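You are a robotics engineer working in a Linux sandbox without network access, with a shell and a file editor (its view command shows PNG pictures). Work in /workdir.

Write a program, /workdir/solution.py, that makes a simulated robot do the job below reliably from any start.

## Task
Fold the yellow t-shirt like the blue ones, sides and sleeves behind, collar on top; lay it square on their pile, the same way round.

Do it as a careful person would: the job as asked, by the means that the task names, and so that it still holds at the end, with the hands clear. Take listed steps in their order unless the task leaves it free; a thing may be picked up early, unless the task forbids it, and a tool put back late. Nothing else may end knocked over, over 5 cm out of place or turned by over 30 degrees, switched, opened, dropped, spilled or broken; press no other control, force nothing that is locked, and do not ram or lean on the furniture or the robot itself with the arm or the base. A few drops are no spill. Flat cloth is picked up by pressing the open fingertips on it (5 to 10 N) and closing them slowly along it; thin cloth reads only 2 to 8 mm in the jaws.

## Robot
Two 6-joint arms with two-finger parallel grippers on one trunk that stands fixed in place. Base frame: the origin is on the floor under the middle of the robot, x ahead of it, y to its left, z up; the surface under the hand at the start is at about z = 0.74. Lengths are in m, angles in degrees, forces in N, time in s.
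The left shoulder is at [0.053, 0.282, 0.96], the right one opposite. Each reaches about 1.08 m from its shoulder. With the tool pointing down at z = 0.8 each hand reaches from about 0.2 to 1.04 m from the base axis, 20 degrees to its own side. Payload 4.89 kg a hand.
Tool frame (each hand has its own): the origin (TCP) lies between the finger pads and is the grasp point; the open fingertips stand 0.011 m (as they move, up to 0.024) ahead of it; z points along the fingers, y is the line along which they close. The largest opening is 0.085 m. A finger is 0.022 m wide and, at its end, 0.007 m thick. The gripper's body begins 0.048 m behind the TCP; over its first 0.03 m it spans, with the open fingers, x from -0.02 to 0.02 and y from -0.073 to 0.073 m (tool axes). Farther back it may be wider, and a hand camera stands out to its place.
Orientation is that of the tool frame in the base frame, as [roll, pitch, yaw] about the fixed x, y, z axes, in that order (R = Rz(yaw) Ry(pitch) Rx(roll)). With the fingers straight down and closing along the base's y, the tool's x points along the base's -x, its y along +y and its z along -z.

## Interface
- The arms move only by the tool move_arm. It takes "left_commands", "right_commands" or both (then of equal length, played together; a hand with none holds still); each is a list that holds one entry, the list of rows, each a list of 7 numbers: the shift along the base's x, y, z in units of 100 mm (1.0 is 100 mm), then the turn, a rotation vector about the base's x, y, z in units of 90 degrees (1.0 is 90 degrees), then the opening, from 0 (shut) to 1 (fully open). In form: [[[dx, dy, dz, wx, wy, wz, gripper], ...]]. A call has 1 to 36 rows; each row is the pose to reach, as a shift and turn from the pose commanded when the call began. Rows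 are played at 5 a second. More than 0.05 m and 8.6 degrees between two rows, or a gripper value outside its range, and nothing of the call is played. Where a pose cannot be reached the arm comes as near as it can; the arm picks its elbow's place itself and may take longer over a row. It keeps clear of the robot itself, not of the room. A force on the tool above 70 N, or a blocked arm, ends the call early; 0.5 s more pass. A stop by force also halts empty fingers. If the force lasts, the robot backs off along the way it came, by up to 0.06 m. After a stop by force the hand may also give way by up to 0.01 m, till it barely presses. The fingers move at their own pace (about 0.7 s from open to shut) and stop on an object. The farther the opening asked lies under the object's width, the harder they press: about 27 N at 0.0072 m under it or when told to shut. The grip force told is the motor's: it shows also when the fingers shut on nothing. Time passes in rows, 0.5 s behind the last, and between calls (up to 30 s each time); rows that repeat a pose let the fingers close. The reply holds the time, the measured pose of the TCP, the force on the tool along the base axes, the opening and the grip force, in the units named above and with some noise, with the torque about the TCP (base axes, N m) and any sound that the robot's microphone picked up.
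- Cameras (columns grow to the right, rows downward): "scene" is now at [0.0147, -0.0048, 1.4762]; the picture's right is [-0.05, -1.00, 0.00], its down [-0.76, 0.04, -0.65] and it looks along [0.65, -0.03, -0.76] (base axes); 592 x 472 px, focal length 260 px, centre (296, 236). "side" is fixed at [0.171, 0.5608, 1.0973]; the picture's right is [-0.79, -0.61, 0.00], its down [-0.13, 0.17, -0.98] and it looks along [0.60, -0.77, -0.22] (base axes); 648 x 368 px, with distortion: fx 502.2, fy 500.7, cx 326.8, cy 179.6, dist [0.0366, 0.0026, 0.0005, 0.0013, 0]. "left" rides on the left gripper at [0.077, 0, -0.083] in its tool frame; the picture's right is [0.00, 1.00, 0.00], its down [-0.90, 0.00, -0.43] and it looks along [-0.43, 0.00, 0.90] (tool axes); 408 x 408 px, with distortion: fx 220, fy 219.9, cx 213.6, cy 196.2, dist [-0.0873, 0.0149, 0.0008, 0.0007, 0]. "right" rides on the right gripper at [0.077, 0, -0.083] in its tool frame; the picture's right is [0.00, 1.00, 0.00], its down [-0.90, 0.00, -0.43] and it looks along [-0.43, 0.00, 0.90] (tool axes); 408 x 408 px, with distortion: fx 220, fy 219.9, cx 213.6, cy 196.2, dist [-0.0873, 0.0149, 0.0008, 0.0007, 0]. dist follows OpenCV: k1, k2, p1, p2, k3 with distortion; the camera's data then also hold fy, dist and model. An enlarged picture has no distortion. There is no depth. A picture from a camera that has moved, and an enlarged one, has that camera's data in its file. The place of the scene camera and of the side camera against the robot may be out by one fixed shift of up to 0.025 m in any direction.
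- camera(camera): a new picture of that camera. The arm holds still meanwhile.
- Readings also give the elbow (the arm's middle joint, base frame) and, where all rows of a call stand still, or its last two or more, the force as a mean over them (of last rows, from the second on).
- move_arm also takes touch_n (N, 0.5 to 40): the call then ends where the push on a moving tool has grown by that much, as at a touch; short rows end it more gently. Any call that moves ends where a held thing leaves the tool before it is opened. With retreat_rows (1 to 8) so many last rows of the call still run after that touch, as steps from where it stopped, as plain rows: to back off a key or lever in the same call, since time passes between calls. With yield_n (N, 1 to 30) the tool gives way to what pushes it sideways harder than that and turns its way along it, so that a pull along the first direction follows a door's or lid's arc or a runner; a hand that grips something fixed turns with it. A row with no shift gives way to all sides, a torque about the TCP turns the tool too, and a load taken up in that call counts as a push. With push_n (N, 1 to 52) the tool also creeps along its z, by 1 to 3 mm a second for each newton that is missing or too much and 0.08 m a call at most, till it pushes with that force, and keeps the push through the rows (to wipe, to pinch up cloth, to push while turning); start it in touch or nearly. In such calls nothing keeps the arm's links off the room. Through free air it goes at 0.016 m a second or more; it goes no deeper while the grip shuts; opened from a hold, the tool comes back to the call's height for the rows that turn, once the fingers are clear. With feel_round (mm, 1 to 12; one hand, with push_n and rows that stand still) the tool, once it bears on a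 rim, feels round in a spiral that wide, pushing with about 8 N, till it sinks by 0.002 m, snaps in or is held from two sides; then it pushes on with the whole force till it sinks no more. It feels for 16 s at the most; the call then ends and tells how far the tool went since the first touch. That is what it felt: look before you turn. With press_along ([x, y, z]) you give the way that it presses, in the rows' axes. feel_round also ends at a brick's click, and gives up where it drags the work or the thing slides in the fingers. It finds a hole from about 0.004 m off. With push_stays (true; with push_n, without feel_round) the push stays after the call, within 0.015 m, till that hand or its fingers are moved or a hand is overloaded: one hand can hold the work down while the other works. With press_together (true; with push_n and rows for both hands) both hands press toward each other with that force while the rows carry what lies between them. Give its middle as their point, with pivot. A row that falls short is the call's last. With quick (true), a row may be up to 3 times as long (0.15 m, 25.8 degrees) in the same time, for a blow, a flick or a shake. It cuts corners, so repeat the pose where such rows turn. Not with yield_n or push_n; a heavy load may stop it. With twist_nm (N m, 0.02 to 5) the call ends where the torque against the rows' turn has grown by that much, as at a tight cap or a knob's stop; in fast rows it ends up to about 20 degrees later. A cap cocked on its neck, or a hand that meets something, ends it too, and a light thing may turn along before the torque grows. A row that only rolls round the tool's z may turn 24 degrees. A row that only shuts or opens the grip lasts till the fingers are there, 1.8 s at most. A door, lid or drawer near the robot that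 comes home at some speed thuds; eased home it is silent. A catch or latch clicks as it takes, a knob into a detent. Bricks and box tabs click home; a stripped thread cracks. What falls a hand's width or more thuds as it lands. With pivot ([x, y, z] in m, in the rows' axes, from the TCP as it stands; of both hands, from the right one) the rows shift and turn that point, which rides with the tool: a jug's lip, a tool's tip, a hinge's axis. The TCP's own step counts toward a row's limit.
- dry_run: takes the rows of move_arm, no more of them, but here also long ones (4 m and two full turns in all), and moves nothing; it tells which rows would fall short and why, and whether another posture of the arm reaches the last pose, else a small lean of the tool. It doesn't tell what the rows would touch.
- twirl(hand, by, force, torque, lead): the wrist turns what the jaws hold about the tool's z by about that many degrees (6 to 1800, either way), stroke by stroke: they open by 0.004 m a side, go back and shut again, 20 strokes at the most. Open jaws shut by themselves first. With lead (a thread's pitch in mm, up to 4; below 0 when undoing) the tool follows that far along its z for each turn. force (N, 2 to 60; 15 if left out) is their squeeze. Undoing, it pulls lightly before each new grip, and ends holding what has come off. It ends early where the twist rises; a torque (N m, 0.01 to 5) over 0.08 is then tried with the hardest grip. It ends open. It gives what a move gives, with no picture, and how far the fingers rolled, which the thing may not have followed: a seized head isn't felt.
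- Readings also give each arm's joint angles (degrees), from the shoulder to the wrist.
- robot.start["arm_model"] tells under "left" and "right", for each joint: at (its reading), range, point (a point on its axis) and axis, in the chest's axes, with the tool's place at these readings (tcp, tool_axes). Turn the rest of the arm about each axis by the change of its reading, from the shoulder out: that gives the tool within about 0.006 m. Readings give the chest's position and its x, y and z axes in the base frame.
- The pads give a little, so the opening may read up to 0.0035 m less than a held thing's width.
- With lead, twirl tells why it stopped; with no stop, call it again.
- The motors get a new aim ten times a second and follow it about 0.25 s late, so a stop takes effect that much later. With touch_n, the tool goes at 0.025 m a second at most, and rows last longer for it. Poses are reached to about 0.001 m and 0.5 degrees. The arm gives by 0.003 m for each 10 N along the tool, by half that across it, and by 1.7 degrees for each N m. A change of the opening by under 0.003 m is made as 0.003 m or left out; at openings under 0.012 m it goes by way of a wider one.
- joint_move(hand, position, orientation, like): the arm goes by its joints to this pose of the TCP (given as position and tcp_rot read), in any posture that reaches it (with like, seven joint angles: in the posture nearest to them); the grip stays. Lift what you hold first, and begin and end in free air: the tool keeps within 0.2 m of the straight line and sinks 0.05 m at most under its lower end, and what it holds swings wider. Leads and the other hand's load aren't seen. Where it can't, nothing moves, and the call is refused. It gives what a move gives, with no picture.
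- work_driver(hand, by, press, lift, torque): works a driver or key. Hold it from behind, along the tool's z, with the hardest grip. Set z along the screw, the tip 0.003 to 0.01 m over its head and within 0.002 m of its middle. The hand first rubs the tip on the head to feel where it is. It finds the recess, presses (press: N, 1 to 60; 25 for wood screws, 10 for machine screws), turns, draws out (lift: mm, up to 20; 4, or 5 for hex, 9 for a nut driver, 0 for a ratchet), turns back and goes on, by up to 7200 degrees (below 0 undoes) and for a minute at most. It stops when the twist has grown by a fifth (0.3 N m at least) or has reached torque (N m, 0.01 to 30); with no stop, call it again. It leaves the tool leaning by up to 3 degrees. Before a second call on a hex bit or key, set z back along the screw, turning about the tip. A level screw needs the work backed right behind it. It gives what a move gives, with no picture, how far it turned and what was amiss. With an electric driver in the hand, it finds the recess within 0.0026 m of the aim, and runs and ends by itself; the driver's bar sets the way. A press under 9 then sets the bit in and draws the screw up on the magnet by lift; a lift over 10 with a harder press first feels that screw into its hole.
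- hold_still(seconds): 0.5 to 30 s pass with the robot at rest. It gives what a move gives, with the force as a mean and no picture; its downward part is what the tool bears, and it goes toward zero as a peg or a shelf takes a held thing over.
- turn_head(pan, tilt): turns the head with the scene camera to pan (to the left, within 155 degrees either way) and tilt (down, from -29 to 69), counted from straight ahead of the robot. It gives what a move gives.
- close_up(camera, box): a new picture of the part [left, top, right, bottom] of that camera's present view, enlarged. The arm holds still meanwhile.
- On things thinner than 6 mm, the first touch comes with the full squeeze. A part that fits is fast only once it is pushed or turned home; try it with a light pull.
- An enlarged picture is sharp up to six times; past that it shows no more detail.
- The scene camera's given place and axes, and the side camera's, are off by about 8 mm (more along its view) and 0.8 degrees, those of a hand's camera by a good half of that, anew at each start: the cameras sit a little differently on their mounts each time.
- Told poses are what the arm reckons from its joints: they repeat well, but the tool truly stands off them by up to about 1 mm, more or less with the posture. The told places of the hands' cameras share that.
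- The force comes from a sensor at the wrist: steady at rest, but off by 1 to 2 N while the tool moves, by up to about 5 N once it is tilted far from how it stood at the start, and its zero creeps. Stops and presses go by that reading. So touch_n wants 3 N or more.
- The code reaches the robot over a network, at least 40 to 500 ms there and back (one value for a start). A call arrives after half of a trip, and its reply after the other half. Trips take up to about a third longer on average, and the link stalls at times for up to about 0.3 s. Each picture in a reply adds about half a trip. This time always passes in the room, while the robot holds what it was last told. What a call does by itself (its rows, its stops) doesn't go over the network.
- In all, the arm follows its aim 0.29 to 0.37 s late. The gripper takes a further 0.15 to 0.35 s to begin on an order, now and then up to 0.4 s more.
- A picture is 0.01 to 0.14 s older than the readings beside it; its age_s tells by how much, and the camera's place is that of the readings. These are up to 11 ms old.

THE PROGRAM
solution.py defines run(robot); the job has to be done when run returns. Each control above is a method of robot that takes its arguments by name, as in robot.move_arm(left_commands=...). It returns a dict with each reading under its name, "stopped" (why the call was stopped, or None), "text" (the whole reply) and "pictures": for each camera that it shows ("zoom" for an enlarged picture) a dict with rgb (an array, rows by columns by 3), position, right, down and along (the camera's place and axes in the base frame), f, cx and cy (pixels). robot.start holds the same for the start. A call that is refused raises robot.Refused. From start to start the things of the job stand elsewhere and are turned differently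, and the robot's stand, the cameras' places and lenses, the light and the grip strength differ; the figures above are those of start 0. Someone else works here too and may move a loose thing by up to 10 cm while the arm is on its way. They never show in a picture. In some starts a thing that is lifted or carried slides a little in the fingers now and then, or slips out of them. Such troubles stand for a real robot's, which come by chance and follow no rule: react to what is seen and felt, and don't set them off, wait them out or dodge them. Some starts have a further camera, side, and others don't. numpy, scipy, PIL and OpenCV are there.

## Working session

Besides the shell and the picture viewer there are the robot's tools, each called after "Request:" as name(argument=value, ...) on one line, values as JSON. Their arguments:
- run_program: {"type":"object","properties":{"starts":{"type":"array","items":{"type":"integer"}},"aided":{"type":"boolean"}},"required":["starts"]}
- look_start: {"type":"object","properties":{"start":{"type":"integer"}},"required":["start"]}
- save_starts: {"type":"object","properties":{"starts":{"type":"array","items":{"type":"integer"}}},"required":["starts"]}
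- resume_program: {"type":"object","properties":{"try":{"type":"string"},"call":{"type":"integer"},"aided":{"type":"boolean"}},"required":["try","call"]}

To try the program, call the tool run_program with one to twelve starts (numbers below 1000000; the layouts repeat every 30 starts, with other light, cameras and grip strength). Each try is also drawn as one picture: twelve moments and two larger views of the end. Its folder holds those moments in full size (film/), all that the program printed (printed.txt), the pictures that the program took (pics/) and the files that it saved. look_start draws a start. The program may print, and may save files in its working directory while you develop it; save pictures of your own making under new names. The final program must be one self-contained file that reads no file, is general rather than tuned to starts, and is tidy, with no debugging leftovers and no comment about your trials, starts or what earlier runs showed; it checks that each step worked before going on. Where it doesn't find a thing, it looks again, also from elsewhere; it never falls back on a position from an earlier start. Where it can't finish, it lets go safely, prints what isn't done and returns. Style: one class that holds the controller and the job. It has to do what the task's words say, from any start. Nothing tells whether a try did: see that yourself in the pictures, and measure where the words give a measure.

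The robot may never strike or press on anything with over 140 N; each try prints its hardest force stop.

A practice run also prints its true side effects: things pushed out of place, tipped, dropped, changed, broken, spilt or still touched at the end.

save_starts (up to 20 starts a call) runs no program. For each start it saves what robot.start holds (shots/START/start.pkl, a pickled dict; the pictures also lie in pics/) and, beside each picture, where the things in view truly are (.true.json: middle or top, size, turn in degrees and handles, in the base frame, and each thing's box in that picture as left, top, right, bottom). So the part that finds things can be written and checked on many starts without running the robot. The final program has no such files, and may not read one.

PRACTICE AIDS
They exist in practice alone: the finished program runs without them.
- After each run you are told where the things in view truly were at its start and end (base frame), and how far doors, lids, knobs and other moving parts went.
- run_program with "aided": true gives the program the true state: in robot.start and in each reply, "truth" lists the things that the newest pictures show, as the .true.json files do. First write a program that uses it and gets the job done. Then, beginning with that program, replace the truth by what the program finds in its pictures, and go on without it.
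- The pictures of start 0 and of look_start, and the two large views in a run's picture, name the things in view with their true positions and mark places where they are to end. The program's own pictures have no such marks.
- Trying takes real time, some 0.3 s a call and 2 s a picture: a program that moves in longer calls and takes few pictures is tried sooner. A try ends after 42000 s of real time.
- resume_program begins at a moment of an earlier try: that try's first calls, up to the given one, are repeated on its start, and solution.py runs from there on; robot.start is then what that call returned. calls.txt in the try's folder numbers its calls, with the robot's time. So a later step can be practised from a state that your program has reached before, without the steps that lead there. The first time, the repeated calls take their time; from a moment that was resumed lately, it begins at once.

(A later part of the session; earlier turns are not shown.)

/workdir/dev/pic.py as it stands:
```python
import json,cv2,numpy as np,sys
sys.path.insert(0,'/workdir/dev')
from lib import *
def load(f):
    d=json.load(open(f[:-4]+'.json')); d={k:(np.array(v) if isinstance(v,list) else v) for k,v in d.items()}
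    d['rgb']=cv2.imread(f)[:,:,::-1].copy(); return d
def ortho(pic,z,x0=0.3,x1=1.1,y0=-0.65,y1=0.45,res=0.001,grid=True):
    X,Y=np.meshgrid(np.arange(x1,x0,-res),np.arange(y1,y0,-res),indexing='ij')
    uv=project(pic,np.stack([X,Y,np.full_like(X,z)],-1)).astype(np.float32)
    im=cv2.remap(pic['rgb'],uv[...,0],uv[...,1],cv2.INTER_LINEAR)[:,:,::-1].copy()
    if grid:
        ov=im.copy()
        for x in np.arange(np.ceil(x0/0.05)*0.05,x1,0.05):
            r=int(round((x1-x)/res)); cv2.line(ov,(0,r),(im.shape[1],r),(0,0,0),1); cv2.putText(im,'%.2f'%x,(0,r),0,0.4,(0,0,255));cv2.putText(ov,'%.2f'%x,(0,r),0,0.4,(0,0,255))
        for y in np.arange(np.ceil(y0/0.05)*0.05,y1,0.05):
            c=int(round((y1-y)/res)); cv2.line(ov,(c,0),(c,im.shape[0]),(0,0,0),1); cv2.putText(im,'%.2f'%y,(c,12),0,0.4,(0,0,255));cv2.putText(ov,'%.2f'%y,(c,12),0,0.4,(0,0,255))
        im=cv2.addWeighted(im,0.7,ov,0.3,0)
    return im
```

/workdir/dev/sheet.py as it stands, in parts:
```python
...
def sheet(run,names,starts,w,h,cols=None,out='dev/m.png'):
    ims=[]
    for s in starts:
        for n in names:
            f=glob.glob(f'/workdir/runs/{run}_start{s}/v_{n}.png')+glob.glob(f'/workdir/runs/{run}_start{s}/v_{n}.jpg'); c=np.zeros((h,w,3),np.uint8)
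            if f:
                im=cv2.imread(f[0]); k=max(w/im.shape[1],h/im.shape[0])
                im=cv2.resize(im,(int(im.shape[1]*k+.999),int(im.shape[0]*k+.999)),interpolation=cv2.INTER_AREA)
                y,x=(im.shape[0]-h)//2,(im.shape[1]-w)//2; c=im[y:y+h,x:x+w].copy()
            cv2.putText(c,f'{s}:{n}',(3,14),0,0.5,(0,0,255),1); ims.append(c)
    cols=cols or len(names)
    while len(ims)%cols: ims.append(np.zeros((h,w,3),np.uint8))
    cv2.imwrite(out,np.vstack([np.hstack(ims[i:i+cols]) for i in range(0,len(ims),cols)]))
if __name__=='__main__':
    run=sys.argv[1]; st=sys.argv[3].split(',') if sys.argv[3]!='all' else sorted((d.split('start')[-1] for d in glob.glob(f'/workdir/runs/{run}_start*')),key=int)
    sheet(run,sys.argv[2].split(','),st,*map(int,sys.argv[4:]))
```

Request:
run_program(starts=[34,49,53,43,37,35,36,58,40,39,41,48], aided=true)

```text
start 34: the program ran to its end; ended at 191 s after 157 calls; force stops 0; side effects: none; picture: runs/012_start34/film.png
truly, at the start (base frame, m): yellow t-shirt middle [0.709, -0.081, 0.742], its own corners (two of the hem, then the upper outer ends) [[0.48, -0.251, 0.742], [0.475, 0.082, 0.742], [0.82, 0.173, 0.743], [0.827, -0.331, 0.743]], the middle of its top edge [0.912, -0.078, 0.742], 100% lying open; folded blue t-shirt middle [0.552, -0.51, 0.771], turned -90.0 degrees; folded blue t-shirt middle [0.563, -0.507, 0.75], turned -92.0 degrees
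truly, at the end (base frame, m): yellow t-shirt middle [0.688, -0.091, 0.751], its own corners (two of the hem, then the upper outer ends) [[0.604, -0.033, 0.746], [0.594, -0.113, 0.746], [0.666, -0.058, 0.758], [0.655, -0.126, 0.752]], the middle of its top edge [0.57, -0.066, 0.742], 30% lying open; folded blue t-shirt middle [0.552, -0.51, 0.771], turned -90.0 degrees; folded blue t-shirt middle [0.563, -0.507, 0.75], turned -92.0 degrees
truly, parts that move: door lever turns from 0 (shut) to 40 (open) degrees: -0 at the start, -0 to -0 on the way, -0 at the end
Not done: the arms cannot reach far enough

start 49: the program ran to its end; ended at 181 s after 110 calls; force stops 0; side effects: none; picture: runs/012_start49/film.png
truly, at the start (base frame, m): yellow t-shirt middle [0.601, -0.068, 0.742], its own corners (two of the hem, then the upper outer ends) [[0.38, -0.248, 0.742], [0.36, 0.084, 0.742], [0.7, 0.191, 0.743], [0.731, -0.312, 0.743]], the middle of its top edge [0.804, -0.055, 0.742], 100% lying open; folded blue t-shirt middle [0.646, -0.466, 0.771], turned -90.0 degrees; folded blue t-shirt middle [0.656, -0.463, 0.75], turned -92.0 degrees; door lever middle [0.972, 0.461, 1.021], turned to -0.0 degrees (shut 0.0, open 40.0)
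truly, at the end (base frame, m): yellow t-shirt middle [0.638, -0.466, 0.795], its own corners (two of the hem, then the upper outer ends) [[0.706, -0.43, 0.789], [0.713, -0.51, 0.786], [0.688, -0.448, 0.791], [0.681, -0.461, 0.794]], the middle of its top edge [0.762, -0.464, 0.782], 31% lying open; folded blue t-shirt middle [0.646, -0.466, 0.771], turned -90.0 degrees; folded blue t-shirt middle [0.656, -0.463, 0.75], turned -92.0 degrees
truly, parts that move: door lever turns from 0 (shut) to 40 (open) degrees: -0 at the start, -0 to -0 on the way, -0 at the end
The yellow shirt lies folded on the pile.

start 53: the program ran to its end; ended at 198 s after 134 calls; force stops 0; side effects: none; picture: runs/012_start53/film.png
truly, at the start (base frame, m): yellow t-shirt middle [0.695, -0.105, 0.742], its own corners (two of the hem, then the upper outer ends) [[0.465, -0.273, 0.742], [0.462, 0.06, 0.742], [0.808, 0.148, 0.743], [0.812, -0.356, 0.743]], the middle of its top edge [0.898, -0.103, 0.742], 100% lying open; folded blue t-shirt middle [0.56, -0.492, 0.771], turned -83.0 degrees; folded blue t-shirt middle [0.572, -0.482, 0.75], turned -85.0 degrees
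truly, at the end (base frame, m): yellow t-shirt middle [0.585, -0.487, 0.792], its own corners (two of the hem, then the upper outer ends) [[0.643, -0.427, 0.787], [0.652, -0.542, 0.789], [0.639, -0.488, 0.782], [0.654, -0.491, 0.791]], the middle of its top edge [0.695, -0.475, 0.742], 32% lying open; folded blue t-shirt middle [0.56, -0.492, 0.771], turned -83.0 degrees; folded blue t-shirt middle [0.572, -0.482, 0.75], turned -85.0 degrees
truly, parts that move: door lever turns from 0 (shut) to 40 (open) degrees: -0 at the start, -0 to -0 on the way, -0 at the end
Not done: the shirt lies on the pile, but 0.027 m off its edges or size

start 43: the program ran to its end; ended at 193 s after 129 calls; force stops 0; side effects: none; picture: runs/012_start43/film.png
truly, at the start (base frame, m): yellow t-shirt middle [0.712, -0.097, 0.742], its own corners (two of the hem, then the upper outer ends) [[0.494, -0.282, 0.742], [0.468, 0.05, 0.742], [0.807, 0.163, 0.743], [0.846, -0.34, 0.743]], the middle of its top edge [0.914, -0.082, 0.742], 100% lying open; folded blue t-shirt middle [0.585, -0.471, 0.771], turned -88.0 degrees; folded blue t-shirt middle [0.595, -0.466, 0.75], turned -91.0 degrees
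truly, at the end (base frame, m): yellow t-shirt middle [0.579, -0.466, 0.794], its own corners (two of the hem, then the upper outer ends) [[0.652, -0.399, 0.787], [0.65, -0.552, 0.789], [0.638, -0.469, 0.787], [0.646, -0.473, 0.8]], the middle of its top edge [0.703, -0.453, 0.778], 32% lying open; folded blue t-shirt middle [0.585, -0.471, 0.771], turned -88.0 degrees; folded blue t-shirt middle [0.595, -0.466, 0.75], turned -91.0 degrees
truly, parts that move: door lever turns from 0 (shut) to 40 (open) degrees: -0 at the start, -0 to -0 on the way, -0 at the end
Not done: the shirt lies on the pile, but 0.032 m off its edges or size

start 37: the program ran to its end; ended at 172 s after 110 calls; force stops 0; side effects: none; picture: runs/012_start37/film.png
truly, at the start (base frame, m): yellow t-shirt middle [0.705, 0.068, 0.742], its own corners (two of the hem, then the upper outer ends) [[0.473, -0.097, 0.742], [0.474, 0.236, 0.742], [0.821, 0.32, 0.743], [0.818, -0.185, 0.743]], the middle of its top edge [0.908, 0.067, 0.742], 100% lying open; folded blue t-shirt middle [0.705, -0.352, 0.771], turned -94.0 degrees; folded blue t-shirt middle [0.715, -0.352, 0.75], turned -96.0 degrees
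truly, at the end (base frame, m): yellow t-shirt middle [0.696, -0.354, 0.792], its own corners (two of the hem, then the upper outer ends) [[0.763, -0.312, 0.792], [0.757, -0.408, 0.79], [0.747, -0.364, 0.787], [0.764, -0.356, 0.789]], the middle of its top edge [0.824, -0.371, 0.778], 34% lying open; folded blue t-shirt middle [0.705, -0.352, 0.771], turned -94.0 degrees; folded blue t-shirt middle [0.715, -0.352, 0.75], turned -96.0 degrees
truly, parts that move: door lever turns from 0 (shut) to 40 (open) degrees: -0 at the start, -0 to -0 on the way, -0 at the end
Not done: the shirt lies on the pile, but 0.029 m off its edges or size

start 35: the program ran to its end; ended at 105 s after 64 calls; force stops 0; side effects: none; picture: runs/012_start35/film.png
truly, at the start (base frame, m): yellow t-shirt middle [0.719, 0.094, 0.742], its own corners (two of the hem, then the upper outer ends) [[0.479, -0.059, 0.742], [0.497, 0.273, 0.742], [0.848, 0.34, 0.743], [0.82, -0.164, 0.743]], the middle of its top edge [0.922, 0.083, 0.742], 100% lying open; folded blue t-shirt middle [0.54, -0.294, 0.771], turned -84.0 degrees; folded blue t-shirt middle [0.552, -0.285, 0.75], turned -87.0 degrees; door lever middle [1.022, 0.612, 1.021], turned to -0.0 degrees (shut 0.0, open 40.0)
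truly, at the end (base frame, m): yellow t-shirt middle [0.708, 0.059, 0.746], its own corners (two of the hem, then the upper outer ends) [[0.48, -0.011, 0.751], [0.499, 0.093, 0.756], [0.829, 0.051, 0.76], [0.82, 0.061, 0.754]], the middle of its top edge [0.907, 0.062, 0.742], 60% lying open; folded blue t-shirt middle [0.54, -0.294, 0.771], turned -84.0 degrees; folded blue t-shirt middle [0.552, -0.285, 0.75], turned -87.0 degrees
truly, parts that move: door lever turns from 0 (shut) to 40 (open) degrees: -0 at the start, -0 to -0 on the way, -0 at the end
Not done: the left side of the shirt did not fold

start 36: the program ran to its end; ended at 169 s after 112 calls; force stops 0; side effects: none; picture: runs/012_start36/film.png
truly, at the start (base frame, m): yellow t-shirt middle [0.717, 0.106, 0.742], its own corners (two of the hem, then the upper outer ends) [[0.5, -0.08, 0.742], [0.472, 0.252, 0.742], [0.81, 0.367, 0.743], [0.853, -0.136, 0.743]], the middle of its top edge [0.919, 0.122, 0.742], 100% lying open; folded blue t-shirt middle [0.612, -0.283, 0.771], turned -80.0 degrees; folded blue t-shirt middle [0.623, -0.271, 0.75], turned -83.0 degrees
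truly, at the end (base frame, m): yellow t-shirt middle [0.61, -0.282, 0.792], its own corners (two of the hem, then the upper outer ends) [[0.658, -0.191, 0.789], [0.679, -0.348, 0.796], [0.676, -0.26, 0.786], [0.689, -0.234, 0.783]], the middle of its top edge [0.735, -0.274, 0.767], 36% lying open; folded blue t-shirt middle [0.612, -0.283, 0.771], turned -80.0 degrees; folded blue t-shirt middle [0.623, -0.271, 0.75], turned -83.0 degrees
Not done: the shirt lies on the pile, but 0.041 m off its edges or size

start 58: the program ran to its end; ended at 192 s after 131 calls; force stops 0; side effects: none; picture: runs/012_start58/film.png
truly, at the start (base frame, m): yellow t-shirt middle [0.671, -0.104, 0.742], its own corners (two of the hem, then the upper outer ends) [[0.421, -0.24, 0.742], [0.462, 0.09, 0.742], [0.816, 0.132, 0.743], [0.753, -0.369, 0.743]], the middle of its top edge [0.872, -0.129, 0.742], 100% lying open; folded blue t-shirt middle [0.496, -0.484, 0.771], turned -96.0 degrees; folded blue t-shirt middle [0.506, -0.487, 0.75], turned -99.0 degrees; door lever middle [0.972, 0.411, 1.021], turned to -0.0 degrees (shut 0.0, open 40.0)
truly, at the end (base frame, m): yellow t-shirt middle [0.537, -0.489, 0.797], its own corners (two of the hem, then the upper outer ends) [[0.615, -0.441, 0.783], [0.576, -0.549, 0.792], [0.566, -0.521, 0.786], [0.569, -0.485, 0.786]], the middle of its top edge [0.639, -0.507, 0.742], 26% lying open; folded blue t-shirt middle [0.496, -0.484, 0.771], turned -96.0 degrees; folded blue t-shirt middle [0.506, -0.487, 0.75], turned -99.0 degrees
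truly, parts that move: door lever turns from 0 (shut) to 40 (open) degrees: -0 at the start, -0 to -0 on the way, -0 at the end
Not done: the shirt lies on the pile, but 0.038 m off its edges or size

start 40: the program ran to its end; ended at 231 s after 141 calls; force stops 0; side effects: none; picture: runs/012_start40/film.png
truly, at the start (base frame, m): yellow t-shirt middle [0.637, -0.103, 0.742], its own corners (two of the hem, then the upper outer ends) [[0.426, -0.295, 0.742], [0.388, 0.036, 0.742], [0.722, 0.161, 0.743], [0.78, -0.34, 0.743]], the middle of its top edge [0.839, -0.08, 0.742], 100% lying open; folded blue t-shirt middle [0.547, -0.491, 0.771], turned -83.0 degrees; folded blue t-shirt middle [0.558, -0.482, 0.75], turned -85.0 degrees; door lever middle [0.972, 0.412, 1.021], turned to -0.0 degrees (shut 0.0, open 40.0)
truly, at the end (base frame, m): yellow t-shirt middle [0.563, -0.495, 0.792], its own corners (two of the hem, then the upper outer ends) [[0.613, -0.408, 0.786], [0.619, -0.579, 0.781], [0.594, -0.488, 0.785], [0.618, -0.497, 0.788]], the middle of its top edge [0.678, -0.487, 0.742], 33% lying open; folded blue t-shirt middle [0.547, -0.491, 0.771], turned -83.0 degrees; folded blue t-shirt middle [0.558, -0.482, 0.75], turned -85.0 degrees
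truly, parts that move: door lever turns from 0 (shut) to 40 (open) degrees: -0 at the start, -0 to -0 on the way, -0 at the end
Not done: the shirt lies on the pile, but 0.031 m off its edges or size

start 39: the program ran to its end; ended at 229 s after 148 calls; force stops 0; side effects: none; picture: runs/012_start39/film.png
truly, at the start (base frame, m): yellow t-shirt middle [0.605, -0.05, 0.742], its own corners (two of the hem, then the upper outer ends) [[0.363, -0.2, 0.742], [0.386, 0.132, 0.742], [0.737, 0.193, 0.743], [0.702, -0.31, 0.743]], the middle of its top edge [0.807, -0.065, 0.742], 100% lying open; folded blue t-shirt middle [0.507, -0.428, 0.771], turned -91.0 degrees; folded blue t-shirt middle [0.517, -0.426, 0.75], turned -94.0 degrees
truly, at the end (base frame, m): yellow t-shirt middle [0.52, -0.428, 0.792], its own corners (two of the hem, then the upper outer ends) [[0.584, -0.377, 0.788], [0.576, -0.492, 0.789], [0.569, -0.468, 0.785], [0.566, -0.386, 0.794]], the middle of its top edge [0.634, -0.434, 0.751], 32% lying open; folded blue t-shirt middle [0.507, -0.428, 0.771], turned -91.0 degrees; folded blue t-shirt middle [0.517, -0.426, 0.75], turned -94.0 degrees
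The yellow shirt lies folded on the pile.

start 41: the program ran to its end; ended at 209 s after 109 calls; force stops 0; side effects: none; picture: runs/012_start41/film.png
truly, at the start (base frame, m): yellow t-shirt middle [0.67, 0.106, 0.742], its own corners (two of the hem, then the upper outer ends) [[0.444, -0.067, 0.742], [0.434, 0.266, 0.742], [0.777, 0.362, 0.743], [0.792, -0.143, 0.743]], the middle of its top edge [0.873, 0.112, 0.742], 100% lying open; folded blue t-shirt middle [0.595, -0.292, 0.771], turned -82.0 degrees; folded blue t-shirt middle [0.606, -0.282, 0.75], turned -84.0 degrees
truly, at the end (base frame, m): yellow t-shirt middle [0.584, -0.294, 0.792], its own corners (two of the hem, then the upper outer ends) [[0.65, -0.209, 0.787], [0.674, -0.355, 0.786], [0.618, -0.266, 0.787], [0.637, -0.289, 0.791]], the middle of its top edge [0.708, -0.28, 0.784], 34% lying open; folded blue t-shirt middle [0.595, -0.292, 0.771], turned -82.0 degrees; folded blue t-shirt middle [0.606, -0.282, 0.75], turned -84.0 degrees
truly, parts that move: door lever turns from 0 (shut) to 40 (open) degrees: -0 at the start, -0 to -0 on the way, -0 at the end
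Not done: the shirt lies on the pile, but 0.034 m off its edges or size

start 48: the program ran to its end; ended at 168 s after 112 calls; force stops 0; side effects: none; picture: runs/012_start48/film.png
truly, at the start (base frame, m): yellow t-shirt middle [0.678, 0.051, 0.742], its own corners (two of the hem, then the upper outer ends) [[0.447, -0.117, 0.742], [0.446, 0.216, 0.742], [0.791, 0.304, 0.743], [0.794, -0.201, 0.743]], the middle of its top edge [0.881, 0.052, 0.742], 100% lying open; folded blue t-shirt middle [0.582, -0.336, 0.771], turned -88.0 degrees; folded blue t-shirt middle [0.592, -0.332, 0.75], turned -91.0 degrees
truly, at the end (base frame, m): yellow t-shirt middle [0.572, -0.336, 0.793], its own corners (two of the hem, then the upper outer ends) [[0.65, -0.282, 0.787], [0.649, -0.397, 0.792], [0.619, -0.306, 0.786], [0.62, -0.369, 0.795]], the middle of its top edge [0.699, -0.332, 0.782], 31% lying open; folded blue t-shirt middle [0.582, -0.336, 0.771], turned -88.0 degrees; folded blue t-shirt middle [0.592, -0.332, 0.75], turned -91.0 degrees
truly, parts that move: door lever turns from 0 (shut) to 40 (open) degrees: -0 at the start, -0 to -0 on the way, -0 at the end
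The yellow shirt lies folded on the pile.
```

```bash
cd /workdir; cat > dev/crop.py <<'E'
"""ortho crops of saved hand pictures: crop.py RUN names starts size cols"""
import sys,glob,os;sys.path.insert(0,'/workdir/dev')
from pic import *
import main
run=sys.argv[1]; st=sys.argv[3].split(',') if sys.argv[3]!='all' else sorted((d.split('start')[-1] for d in glob.glob(f'/workdir/runs/{run}_start*')),key=int)
N=int(sys.argv[4]); ims=[]
for s in st:
    for n in sys.argv[2].split(','):
        f=f'/workdir/runs/{run}_start{s}/v_{n}.png'; im=np.zeros((N,N,3),np.uint8)
        if os.path.exists(f):
            p=load(f)
            if p['rgb'].shape[0]==p['rgb'].shape[1] and 'dist' in p:
                o=np.load(f'/workdir/runs/{run}_start{s}/o_{n}.npy'); c=(o.min(0)+o.max(0))/2; h=max(0.16,np.ptp(o[:,0])/2+0.02)
                im=cv2.resize(ortho(p,c[2],c[0]-h,c[0]+h,c[1]-h,c[1]+h,2*h/N,grid=False),(N,N))
            else:
                a=p['rgb'][:,:,::-1]; k=min(a.shape[:2]); y,x=(a.shape[0]-k)//2,(a.shape[1]-k)//2; im=cv2.resize(a[y:y+k,x:x+k],(N,N),interpolation=cv2.INTER_AREA)
        cv2.putText(im,f'{s}:{n}',(3,14),0,0.5,(0,0,255),1); ims.append(im)
cols=int(sys.argv[5])
while len(ims)%cols: ims.append(np.zeros((N,N,3),np.uint8))
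cv2.imwrite('/workdir/dev/m.png',np.vstack([np.hstack(ims[i:i+cols]) for i in range(0,len(ims),cols)]))
E
for d in runs/012_start*; do echo $d $(head -1 $d/log.txt); grep -E '^(packet|end|way)' $d/log.txt | sed 's/ c \[[^]]*\]//' | tr '\n' ';' ; echo; done; python3 dev/crop.py 012 packet1,packet2,packet3,end all 240 8
```

```text
runs/012_start34 layout 4 {}
way [0.0, 0.0];way [0.01, 16.0];packet1 yaw 0.3 L 0.441 W 0.191 span 0.196;way [0.13];packet2 yaw 1.4 L 0.237 W 0.200 span 0.203;packet3 yaw 170.5 L 0.235 W 0.199 span 0.203;
runs/012_start35 layout 5 {'SLEEVE_ALLOWANCE': 0.02, 'CUFF': 0.9, 'HANG_PITCH': 25}
way [0.06, 16.0];way [0.0, 8.0];way [0.0, 0.0];
runs/012_start36 layout 6 {'CUFF': 0.9, 'SIDE_TILT': 35, 'OVERSHOOT': 0.02}
way [0.1, 16.0];way [0.0, 16.0];packet1 yaw 5.9 L 0.442 W 0.208 span 0.215;way [0.12];packet2 yaw 5.6 L 0.244 W 0.212 span 0.215;packet3 yaw 175.6 L 0.242 W 0.211 span 0.215;way [40, 0, 35];end yaw 11.4 L 0.243 W 0.222 span 0.231;
runs/012_start37 layout 7 {'SLEEVE_ALLOWANCE': 0.02, 'OVERSHOOT': 0}
way [0.0, 16.0];way [0.0, 0.0];packet1 yaw 0.2 L 0.441 W 0.201 span 0.214;way [0.11];packet2 yaw -1.2 L 0.243 W 0.208 span 0.219;packet3 yaw 161.9 L 0.242 W 0.206 span 0.218;way [70, 0, 35];end yaw -3.1 L 0.246 W 0.210 span 0.223;
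runs/012_start39 layout 9 {'CUFF': 0.4, 'SLEEVE_ALLOWANCE': 0.017}
way [0.0, 0.0];way [0.0, 0.0];packet1 yaw -3.6 L 0.442 W 0.195 span 0.199;way [0.02];packet2 yaw -4.7 L 0.242 W 0.202 span 0.206;packet3 yaw 163.2 L 0.242 W 0.200 span 0.203;packet4 yaw 173.8 L 0.242 W 0.201 span 0.204;way [40, 10, 15];end yaw -3.7 L 0.227 W 0.204 span 0.213;
runs/012_start40 layout 10 {'SIDE_TILT': 40, 'HEM_ALLOWANCE': 0.009}
way [0.0, 0.0];way [0.01, 16.0];packet1 yaw 7.5 L 0.444 W 0.201 span 0.207;way [0.03];packet2 yaw 6.3 L 0.245 W 0.213 span 0.216;packet3 yaw 177.7 L 0.244 W 0.209 span 0.213;way [40, 20, 15];end yaw 6.2 L 0.235 W 0.212 span 0.219;
runs/012_start41 layout 11 {'HANG_PITCH': 25, 'OVERSHOOT': 0.02, 'SIDE_TILT': 40}
way [0.04, 16.0];way [0.0, 0.0];packet1 yaw 1.5 L 0.441 W 0.204 span 0.211;way [0.09];packet2 yaw -0.0 L 0.239 W 0.207 span 0.211;packet3 yaw -177.8 L 0.238 W 0.207 span 0.209;way [25, 0, 35];end yaw 8.4 L 0.242 W 0.214 span 0.226;
runs/012_start43 layout 13 {'PITCH_COST': 1, 'CUFF': 0.9, 'SIDE_TILT': 35}
way [0.0, 0.0];way [0.09, 16.0];packet1 yaw 2.6 L 0.442 W 0.202 span 0.205;way [0.09];packet2 yaw 1.3 L 0.240 W 0.208 span 0.213;packet3 yaw 166.5 L 0.239 W 0.205 span 0.208;packet4 yaw 176.4 L 0.238 W 0.204 span 0.208;way [40, 30, 15];end yaw 2.5 L 0.235 W 0.212 span 0.221;
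runs/012_start48 layout 18 {'OVERSHOOT': 0, 'HEM_ALLOWANCE': 0.009, 'SLEEVE_ALLOWANCE': 0.017}
way [0.0, 8.0];way [0.0, 0.0];packet1 yaw 0.9 L 0.443 W 0.193 span 0.197;way [0.09];packet2 yaw -0.3 L 0.237 W 0.197 span 0.200;packet3 yaw 176.9 L 0.236 W 0.194 span 0.196;way [40, 0, 35];end yaw 1.5 L 0.241 W 0.200 span 0.208;
runs/012_start49 layout 19 {'CUFF': 0.5}
way [0.0, 0.0];way [0.0, 0.0];packet1 yaw 3.5 L 0.443 W 0.188 span 0.191;way [0.0];packet2 yaw 6.1 L 0.240 W 0.199 span 0.205;packet3 yaw 169.5 L 0.239 W 0.193 span 0.199;way [70, 25, 35];end yaw 1.6 L 0.245 W 0.196 span 0.203;
runs/012_start53 layout 23 {'PITCH_COST': 1, 'SLEEVE_ALLOWANCE': 0.02}
way [0.0, 0.0];way [0.01, 16.0];packet1 yaw -0.1 L 0.439 W 0.197 span 0.204;way [0.13];packet2 yaw -1.3 L 0.242 W 0.201 span 0.207;packet3 yaw 170.9 L 0.242 W 0.201 span 0.207;packet4 yaw 179.5 L 0.240 W 0.201 span 0.207;way [55, 10, 25];end yaw 6.0 L 0.224 W 0.207 span 0.221;
runs/012_start58 layout 28 {'CUFF': 0.5, 'SIDE_TILT': 20}
way [0.0, 0.0];way [0.0, 0.0];packet1 yaw -7.3 L 0.442 W 0.190 span 0.194;way [0.13];packet2 yaw -8.3 L 0.238 W 0.193 span 0.197;packet3 yaw 153.5 L 0.236 W 0.191 span 0.194;packet4 yaw 161.8 L 0.236 W 0.191 span 0.194;way [55, 10, 25];end yaw -13.1 L 0.204 W 0.200 span 0.208;
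```

View /workdir/dev/m.png

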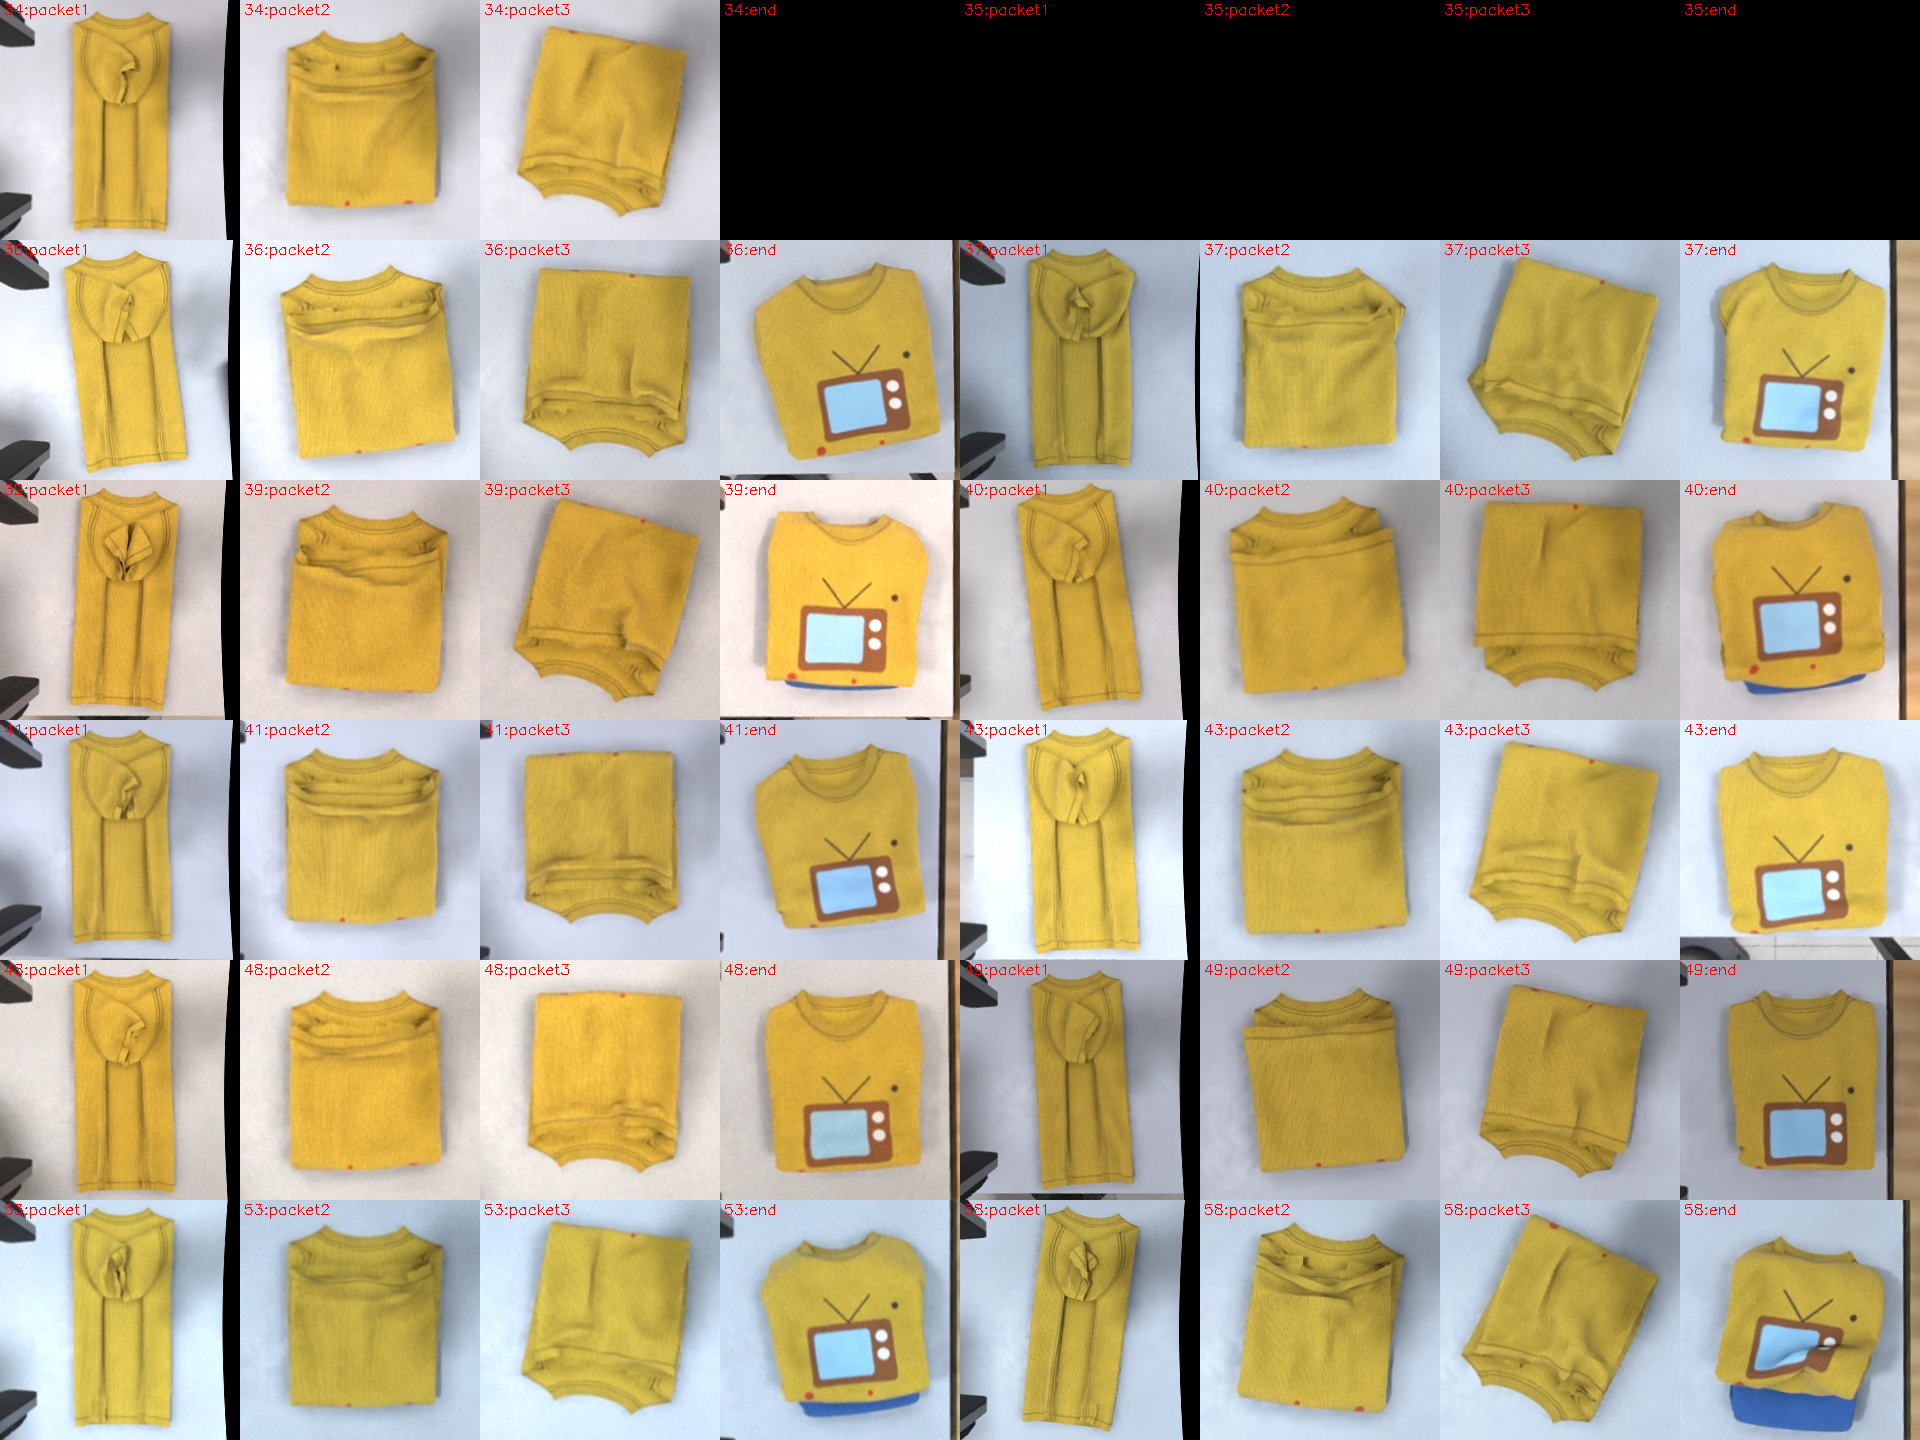

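```bash
cd /workdir; for s in 58 53; do echo == $s; grep -v '^T ' runs/012_start$s/log.txt | sed -n '/^pile3/,$p' | cut -c1-330 | uniq | awk '/^dry/{n++; if(n>3&&n%5)next}1' | tail -22; done; for s in 40 39; do echo == $s;  grep -v '^T ' runs/012_start$s/log.txt | tail -7 | cut -c1-330; done; echo == 34; grep '^dry' runs/012_start34/log.txt | cut -c1-270 | awk 'NR%6==1'; echo == 35;  grep -v '^T ' runs/012_start35/log.txt | tail -22 | cut -c1-200
```

```text
== 58
play 14 {'push_n': 5} True t=127.1 wall=1812 l:[0.519, 0.301, 0.941] F0.1 w0.026 r:[0.633, -0.123, 0.737] F4.4 w0.0853 
play 14 {'push_n': 5} True t=130.7 wall=1972 l:[0.519, 0.301, 0.941] F-0.2 w0.026 r:[0.652, -0.106, 0.736] F5.7 w0.0855 
packet3 c [0.629, -0.107] yaw 153.5 L 0.236 W 0.191 span 0.194
play 3 {'push_n': 5} True t=139.6 wall=2088 l:[0.52, 0.313, 0.94] F-0.1 w0.026 r:[0.647, -0.115, 0.744] F1.9 w0.0853 
play 3 {'push_n': 5} True t=140.9 wall=2132 l:[0.52, 0.313, 0.94] F0.1 w0.026 r:[0.647, -0.116, 0.742] F2.6 w0.0853 
moved yellow False
play 14 {'push_n': 5} True t=144.6 wall=2285 l:[0.52, 0.313, 0.94] F0.0 w0.026 r:[0.648, -0.112, 0.736] F5.1 w0.0853 
play 14 {'push_n': 5} True t=148.1 wall=2439 l:[0.52, 0.313, 0.94] F0.2 w0.026 r:[0.649, -0.108, 0.736] F4.8 w0.0853 
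packet4 c [0.629, -0.109] yaw 161.8 L 0.236 W 0.191 span 0.194
dry he last pose) right hand would fall short: row 22, 23 (row 22: the arm would meet the other arm; short by 0.018 m and 2.0 degrees; no clear posture reaches the last pose from here; it does with the tool turned by [-1.0, -15.0, 0.0] degrees about the base axes)
dry the last pose) right hand would fall short: row 23, 24 (row 23: the arm would meet the other arm; short by 0.01 m and 1.0 degrees; no clear posture reaches the last pose from here; it does with the tool turned by [-1.0, -15.0, 0.0] degrees about the base axes)
dry the other arm; short by 0.017 m and 2.0 degrees; another posture of the arm reaches the last pose) right hand would fall short: row 23 (row 23: the arm would meet the other arm; short by 0.03 m and 5.0 degrees; another posture of the arm reaches the last pose)
way [55, 10, 25]
play 3 {'push_n': 7} True t=161.3 wall=2579 l:[0.758, -0.077, 0.744] F0.5 w0.056 r:[0.714, -0.212, 0.745] F0.7 w0.0556 
play 3 {'push_n': 7} True t=162.6 wall=2639 l:[0.758, -0.077, 0.741] F5.9 w0.0564 r:[0.713, -0.212, 0.74] F3.0 w0.0556 
moved yellow False
play 9 {'push_n': 7} True t=165.3 wall=2787 l:[0.735, -0.07, 0.747] F7.4 w0.0069 r:[0.69, -0.204, 0.747] F8.1 w0.008 
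play 30 {} True t=172.1 wall=3036 l:[0.628, -0.426, 1.01] F0.5 w0.006 r:[0.613, -0.568, 1.011] F2.7 w0.0071 
moved blue False
play 16 {} False t=175.4 wall=3134 l:[0.51, -0.416, 0.884] F0.9 w0.006 r:[0.497, -0.555, 0.883] F2.4 w0.0071 stopped in row 12 (left hand): the arm was blocked (arm near the other arm); the commanded pose is now the measured one
end c [0.537, -0.491] yaw -13.1 L 0.204 W 0.200 span 0.208
done t=191.8 wall=3234 l:[0.52, 0.361, 0.94] F-0.4 w0.034 r:[0.52, -0.36, 0.94] F1.0 w0.0853 
== 53
play 3 {'push_n': 5} True t=143.2 wall=2072 l:[0.519, 0.306, 0.94] F0.0 w0.0259 r:[0.678, -0.12, 0.74] F0.8 w0.0851 
play 3 {'push_n': 5} True t=144.5 wall=2126 l:[0.519, 0.306, 0.94] F-0.3 w0.0259 r:[0.678, -0.12, 0.736] F2.8 w0.0851 
moved yellow False
play 14 {'push_n': 5} True t=148.4 wall=2317 l:[0.519, 0.306, 0.94] F0.0 w0.0259 r:[0.678, -0.116, 0.735] F5.3 w0.0861 
play 14 {'push_n': 5} True t=152.0 wall=2488 l:[0.519, 0.306, 0.94] F-0.1 w0.0259 r:[0.678, -0.114, 0.734] F5.1 w0.0861 
packet4 c [0.66, -0.12] yaw 179.5 L 0.240 W 0.201 span 0.207
dry he other arm; short by 0.004 m and 0.0 degrees; another posture of the arm reaches the last pose) right hand would fall short: row 25 (row 25: the arm would meet the other arm; short by 0.033 m and 1.0 degrees; another posture of the arm reaches the last pose)
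dry  arm; short by 0.042 m and 2.0 degrees; another posture of the arm reaches the last pose) right hand would fall short: row 25, 26, 27 (row 25: the arm would meet the other arm; short by 0.025 m and 1.0 degrees; another posture of the arm reaches the last pose)
dry he other arm; short by 0.036 m and 2.0 degrees; another posture of the arm reaches the last pose) right hand would fall short: row 25 (row 25: the arm would meet the other arm; short by 0.033 m and 1.0 degrees; another posture of the arm reaches the last pose)
dry r arm; short by 0.04 m and 3.0 degrees; another posture of the arm reaches the last pose) right hand would fall short: row 25, 26, 27 (row 25: the arm would meet the other arm; short by 0.021 m and 1.0 degrees; another posture of the arm reaches the last pose)
dry ther arm; short by 0.038 m and 3.0 degrees; another posture of the arm reaches the last pose) right hand would fall short: row 25, 26 (row 25: the arm would meet the other arm; short by 0.031 m and 2.0 degrees; another posture of the arm reaches the last pose)
way [55, 10, 25]
play 3 {'push_n': 7} True t=166.9 wall=2669 l:[0.773, -0.045, 0.745] F1.2 w0.0563 r:[0.775, -0.197, 0.745] F0.1 w0.0542 
play 3 {'push_n': 7} True t=168.3 wall=2724 l:[0.772, -0.046, 0.742] F2.8 w0.0563 r:[0.774, -0.197, 0.74] F6.4 w0.0549 
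moved yellow False
play 9 {'push_n': 7} True t=171.9 wall=2899 l:[0.748, -0.045, 0.748] F7.3 w0.0084 r:[0.75, -0.196, 0.746] F5.5 w0.0073 
play 29 {} True t=178.5 wall=3103 l:[0.676, -0.4, 1.015] F0.5 w0.0073 r:[0.697, -0.55, 1.015] F0.7 w0.0063 
moved blue False
play 16 {} False t=183.0 wall=3242 l:[0.497, -0.424, 0.829] F0.5 w0.0073 r:[0.509, -0.575, 0.823] F0.2 w0.0063  left hand out of reach, approached as far as the arm canrow 14 (row 14: the arm would meet the other arm; short by 0.01 m and 1.0 degrees)
play 5 {} False t=185.5 wall=3304 l:[0.496, -0.424, 0.83] F0.3 w0.0339 r:[0.506, -0.575, 0.839] F0.1 w0.0343  left hand out of reach, approached as far as the arm canrow 3 (row 3: the arm would meet the other arm; short by 0.015 m and 0.0 degrees)
end c [0.583, -0.487] yaw 6.0 L 0.224 W 0.207 span 0.221
done t=197.7 wall=3358 l:[0.519, 0.36, 0.94] F-0.1 w0.0339 r:[0.52, -0.359, 0.939] F-0.4 w0.0851 
== 40
moved yellow False
play 9 {'push_n': 7} True t=201.4 wall=2867 l:[0.789, -0.016, 0.746] F6.7 w0.0077 r:[0.782, -0.175, 0.747] F6.7 w0.0072 
play 29 {} True t=208.3 wall=3093 l:[0.664, -0.393, 1.018] F1.5 w0.0064 r:[0.684, -0.551, 1.017] F0.7 w0.0067 
moved blue False
play 16 {} False t=213.5 wall=3239 l:[0.492, -0.416, 0.841] F1.5 w0.0064 r:[0.514, -0.574, 0.843] F1.2 w0.0067 stopped in row 15 (left hand): the arm was blocked (arm near the other arm); the commanded pose is now the measured one
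end c [0.563, -0.491] yaw 6.2 L 0.235 W 0.212 span 0.219
done t=231.1 wall=3370 l:[0.52, 0.361, 0.94] F0.0 w0.0344 r:[0.52, -0.36, 0.94] F0.6 w0.0851 
== 39
play 9 {'push_n': 7} True t=201.4 wall=3141 l:[0.764, 0.005, 0.747] F7.8 w0.0084 r:[0.752, -0.147, 0.747] F6.2 w0.0072 
play 29 {} True t=208.2 wall=3337 l:[0.635, -0.351, 1.013] F-0.5 w0.0072 r:[0.633, -0.504, 1.014] F0.1 w0.0067 
moved blue False
play 16 {} False t=213.3 wall=3478 l:[0.453, -0.349, 0.827] F0.4 w0.0072 r:[0.442, -0.501, 0.82] F-0.2 w0.0067  left hand out of reach, approached as far as the arm canrow 14 (row 14: the arm would meet the other arm; short by 0.011 m and 0.0 degrees)
play 5 {} False t=216.4 wall=3576 l:[0.451, -0.349, 0.833] F0.2 w0.0343 r:[0.441, -0.501, 0.837] F-0.3 w0.0336  left hand out of reach, approached as far as the arm canrow 3 (row 3: the arm would meet the other arm; short by 0.011 m and 0.0 degrees)
end c [0.52, -0.428] yaw -3.7 L 0.227 W 0.204 span 0.213
done t=228.9 wall=3634 l:[0.52, 0.361, 0.94] F-0.1 w0.0343 r:[0.519, -0.359, 0.941] F0.2 w0.0852 
== 34
dry he other arm; short by 0.006 m and 0.0 degrees; another posture of the arm reaches the last pose) right hand would fall short: row 26 (row 26: the arm would meet the other arm; short by 0.032 m and 2.0 degrees; another posture of the arm reaches the last pose)
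dry he other arm; short by 0.016 m and 2.0 degrees; another posture of the arm reaches the last pose) right hand would fall short: row 26 (row 26: the arm would meet the other arm; short by 0.031 m and 4.0 degrees; another posture of the arm reaches the last pose)
dry he other arm; short by 0.043 m and 4.0 degrees; another posture of the arm reaches the last pose) right hand would fall short: row 29 (row 29: the arm would meet the other arm; short by 0.006 m and 0.0 degrees; another posture of the arm reaches the last pose)
dry  arm; short by 0.041 m and 5.0 degrees; another posture of the arm reaches the last pose) right hand would fall short: row 26, 27, 28 (row 26: the arm would meet the other arm; short by 0.024 m and 2.0 degrees; another posture of the arm reaches the last pose)
dry ther arm; short by 0.005 m and 1.0 degrees; another posture of the arm reaches the last pose) right hand would fall short: row 28, 29 (row 28: the arm would meet the other arm; short by 0.017 m and 0.0 degrees; another posture of the arm reaches the last pose)
dry he other arm; short by 0.017 m and 1.0 degrees; another posture of the arm reaches the last pose) right hand would fall short: row 28 (row 28: the arm would meet the other arm; short by 0.031 m and 0.0 degrees; another posture of the arm reaches the last pose)
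dry ther arm; short by 0.043 m and 6.0 degrees; another posture of the arm reaches the last pose) right hand would fall short: row 28, 29 (row 28: the arm would meet the other arm; short by 0.005 m and 0.0 degrees; another posture of the arm reaches the last pose)
dry ther arm; short by 0.028 m and 4.0 degrees; another posture of the arm reaches the last pose) right hand would fall short: row 26, 27 (row 26: the arm would meet the other arm; short by 0.017 m and 1.0 degrees; another posture of the arm reaches the last pose)
dry the other arm; short by 0.04 m and 6.0 degrees; another posture of the arm reaches the last pose) right hand would fall short: row 29 (row 29: the arm would meet the other arm; short by 0.018 m and 0.0 degrees; another posture of the arm reaches the last pose)
dry he other arm; short by 0.016 m and 2.0 degrees; another posture of the arm reaches the last pose) right hand would fall short: row 29 (row 29: the arm would meet the other arm; short by 0.019 m and 0.0 degrees; another posture of the arm reaches the last pose)
dry ther arm; short by 0.024 m and 3.0 degrees; another posture of the arm reaches the last pose) right hand would fall short: row 26, 27 (row 26: the arm would meet the other arm; short by 0.014 m and 2.0 degrees; another posture of the arm reaches the last pose)
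dry ther arm; short by 0.013 m and 2.0 degrees; another posture of the arm reaches the last pose) right hand would fall short: row 28, 29 (row 28: the arm would meet the other arm; short by 0.004 m and 0.0 degrees; another posture of the arm reaches the last pose)
== 35
shirt [0.489, 0.108] yaw -3.3 L 0.448 W 0.331 {1: [0.33, 0.252], -1: [0.325, -0.25]}
track [0.489, 0.109] yaw -3.4
way [0.06, 16.0]
play 3 {'push_n': 7} True t=50.3 wall=154 l:[0.507, -0.053, 0.74] F9.6 w0.0409 r:[0.799, -0.155, 0.739] F7.4 w0.0405 
moved yellow False
play 6 {'push_n': 7} True t=52.7 wall=267 l:[0.509, -0.036, 0.742] F6.4 w0.0025 r:[0.802, -0.138, 0.741] F7.6 w0.0032 
play 15 {} True t=56.5 wall=426 l:[0.512, -0.007, 0.751] F0.3 w0.0021 r:[0.818, 0.032, 0.75] F0.9 w0.0029 
track [0.485, 0.074] yaw -3.0
track [0.485, 0.074] yaw -2.9
way [0.0, 8.0]
play 3 {'push_n': 7} True t=71.8 wall=564 l:[0.828, 0.303, 0.74] F7.7 w0.0405 r:[0.52, 0.233, 0.739] F8.1 w0.0395 
moved yellow False
play 6 {'push_n': 7} True t=74.2 wall=634 l:[0.828, 0.286, 0.742] F8.2 w0.0025 r:[0.52, 0.216, 0.741] F5.3 w0.0025 
play 15 {} True t=78.0 wall=766 l:[0.825, 0.053, 0.754] F0.4 w0.0025 r:[0.519, 0.127, 0.753] F-0.8 w0.0025 
track [0.483, 0.014] yaw -2.3
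way [0.0, 0.0]
play 3 {'push_n': 7} True t=91.4 wall=901 l:[0.521, 0.423, 0.94] F-0.2 w0.0264 r:[0.518, 0.173, 0.74] F6.5 w0.0395 
moved yellow False
play 6 {'push_n': 7} True t=93.9 wall=975 l:[0.521, 0.423, 0.94] F-0.5 w0.0264 r:[0.519, 0.156, 0.744] F7.3 w0.0032 
play 15 {} True t=97.7 wall=1089 l:[0.521, 0.423, 0.94] F-0.2 w0.0264 r:[0.518, 0.068, 0.755] F-0.7 w0.0029 
track [0.483, 0.014] yaw -2.3
done t=105.3 wall=1195 l:[0.52, 0.361, 0.94] F0.1 w0.0264 r:[0.52, -0.36, 0.941] F-0.6 w0.026 
```

```bash
cd /workdir; python3 dev/crop.py 012 hang,laids,ends 58,53,40,39,49,37,48,43,41,36 300 6; cp dev/m.png dev/m2.png; python3 dev/crop.py 012 track2,track3,track4,track5 35,36,43 400 4
```

```text
(no output)
```

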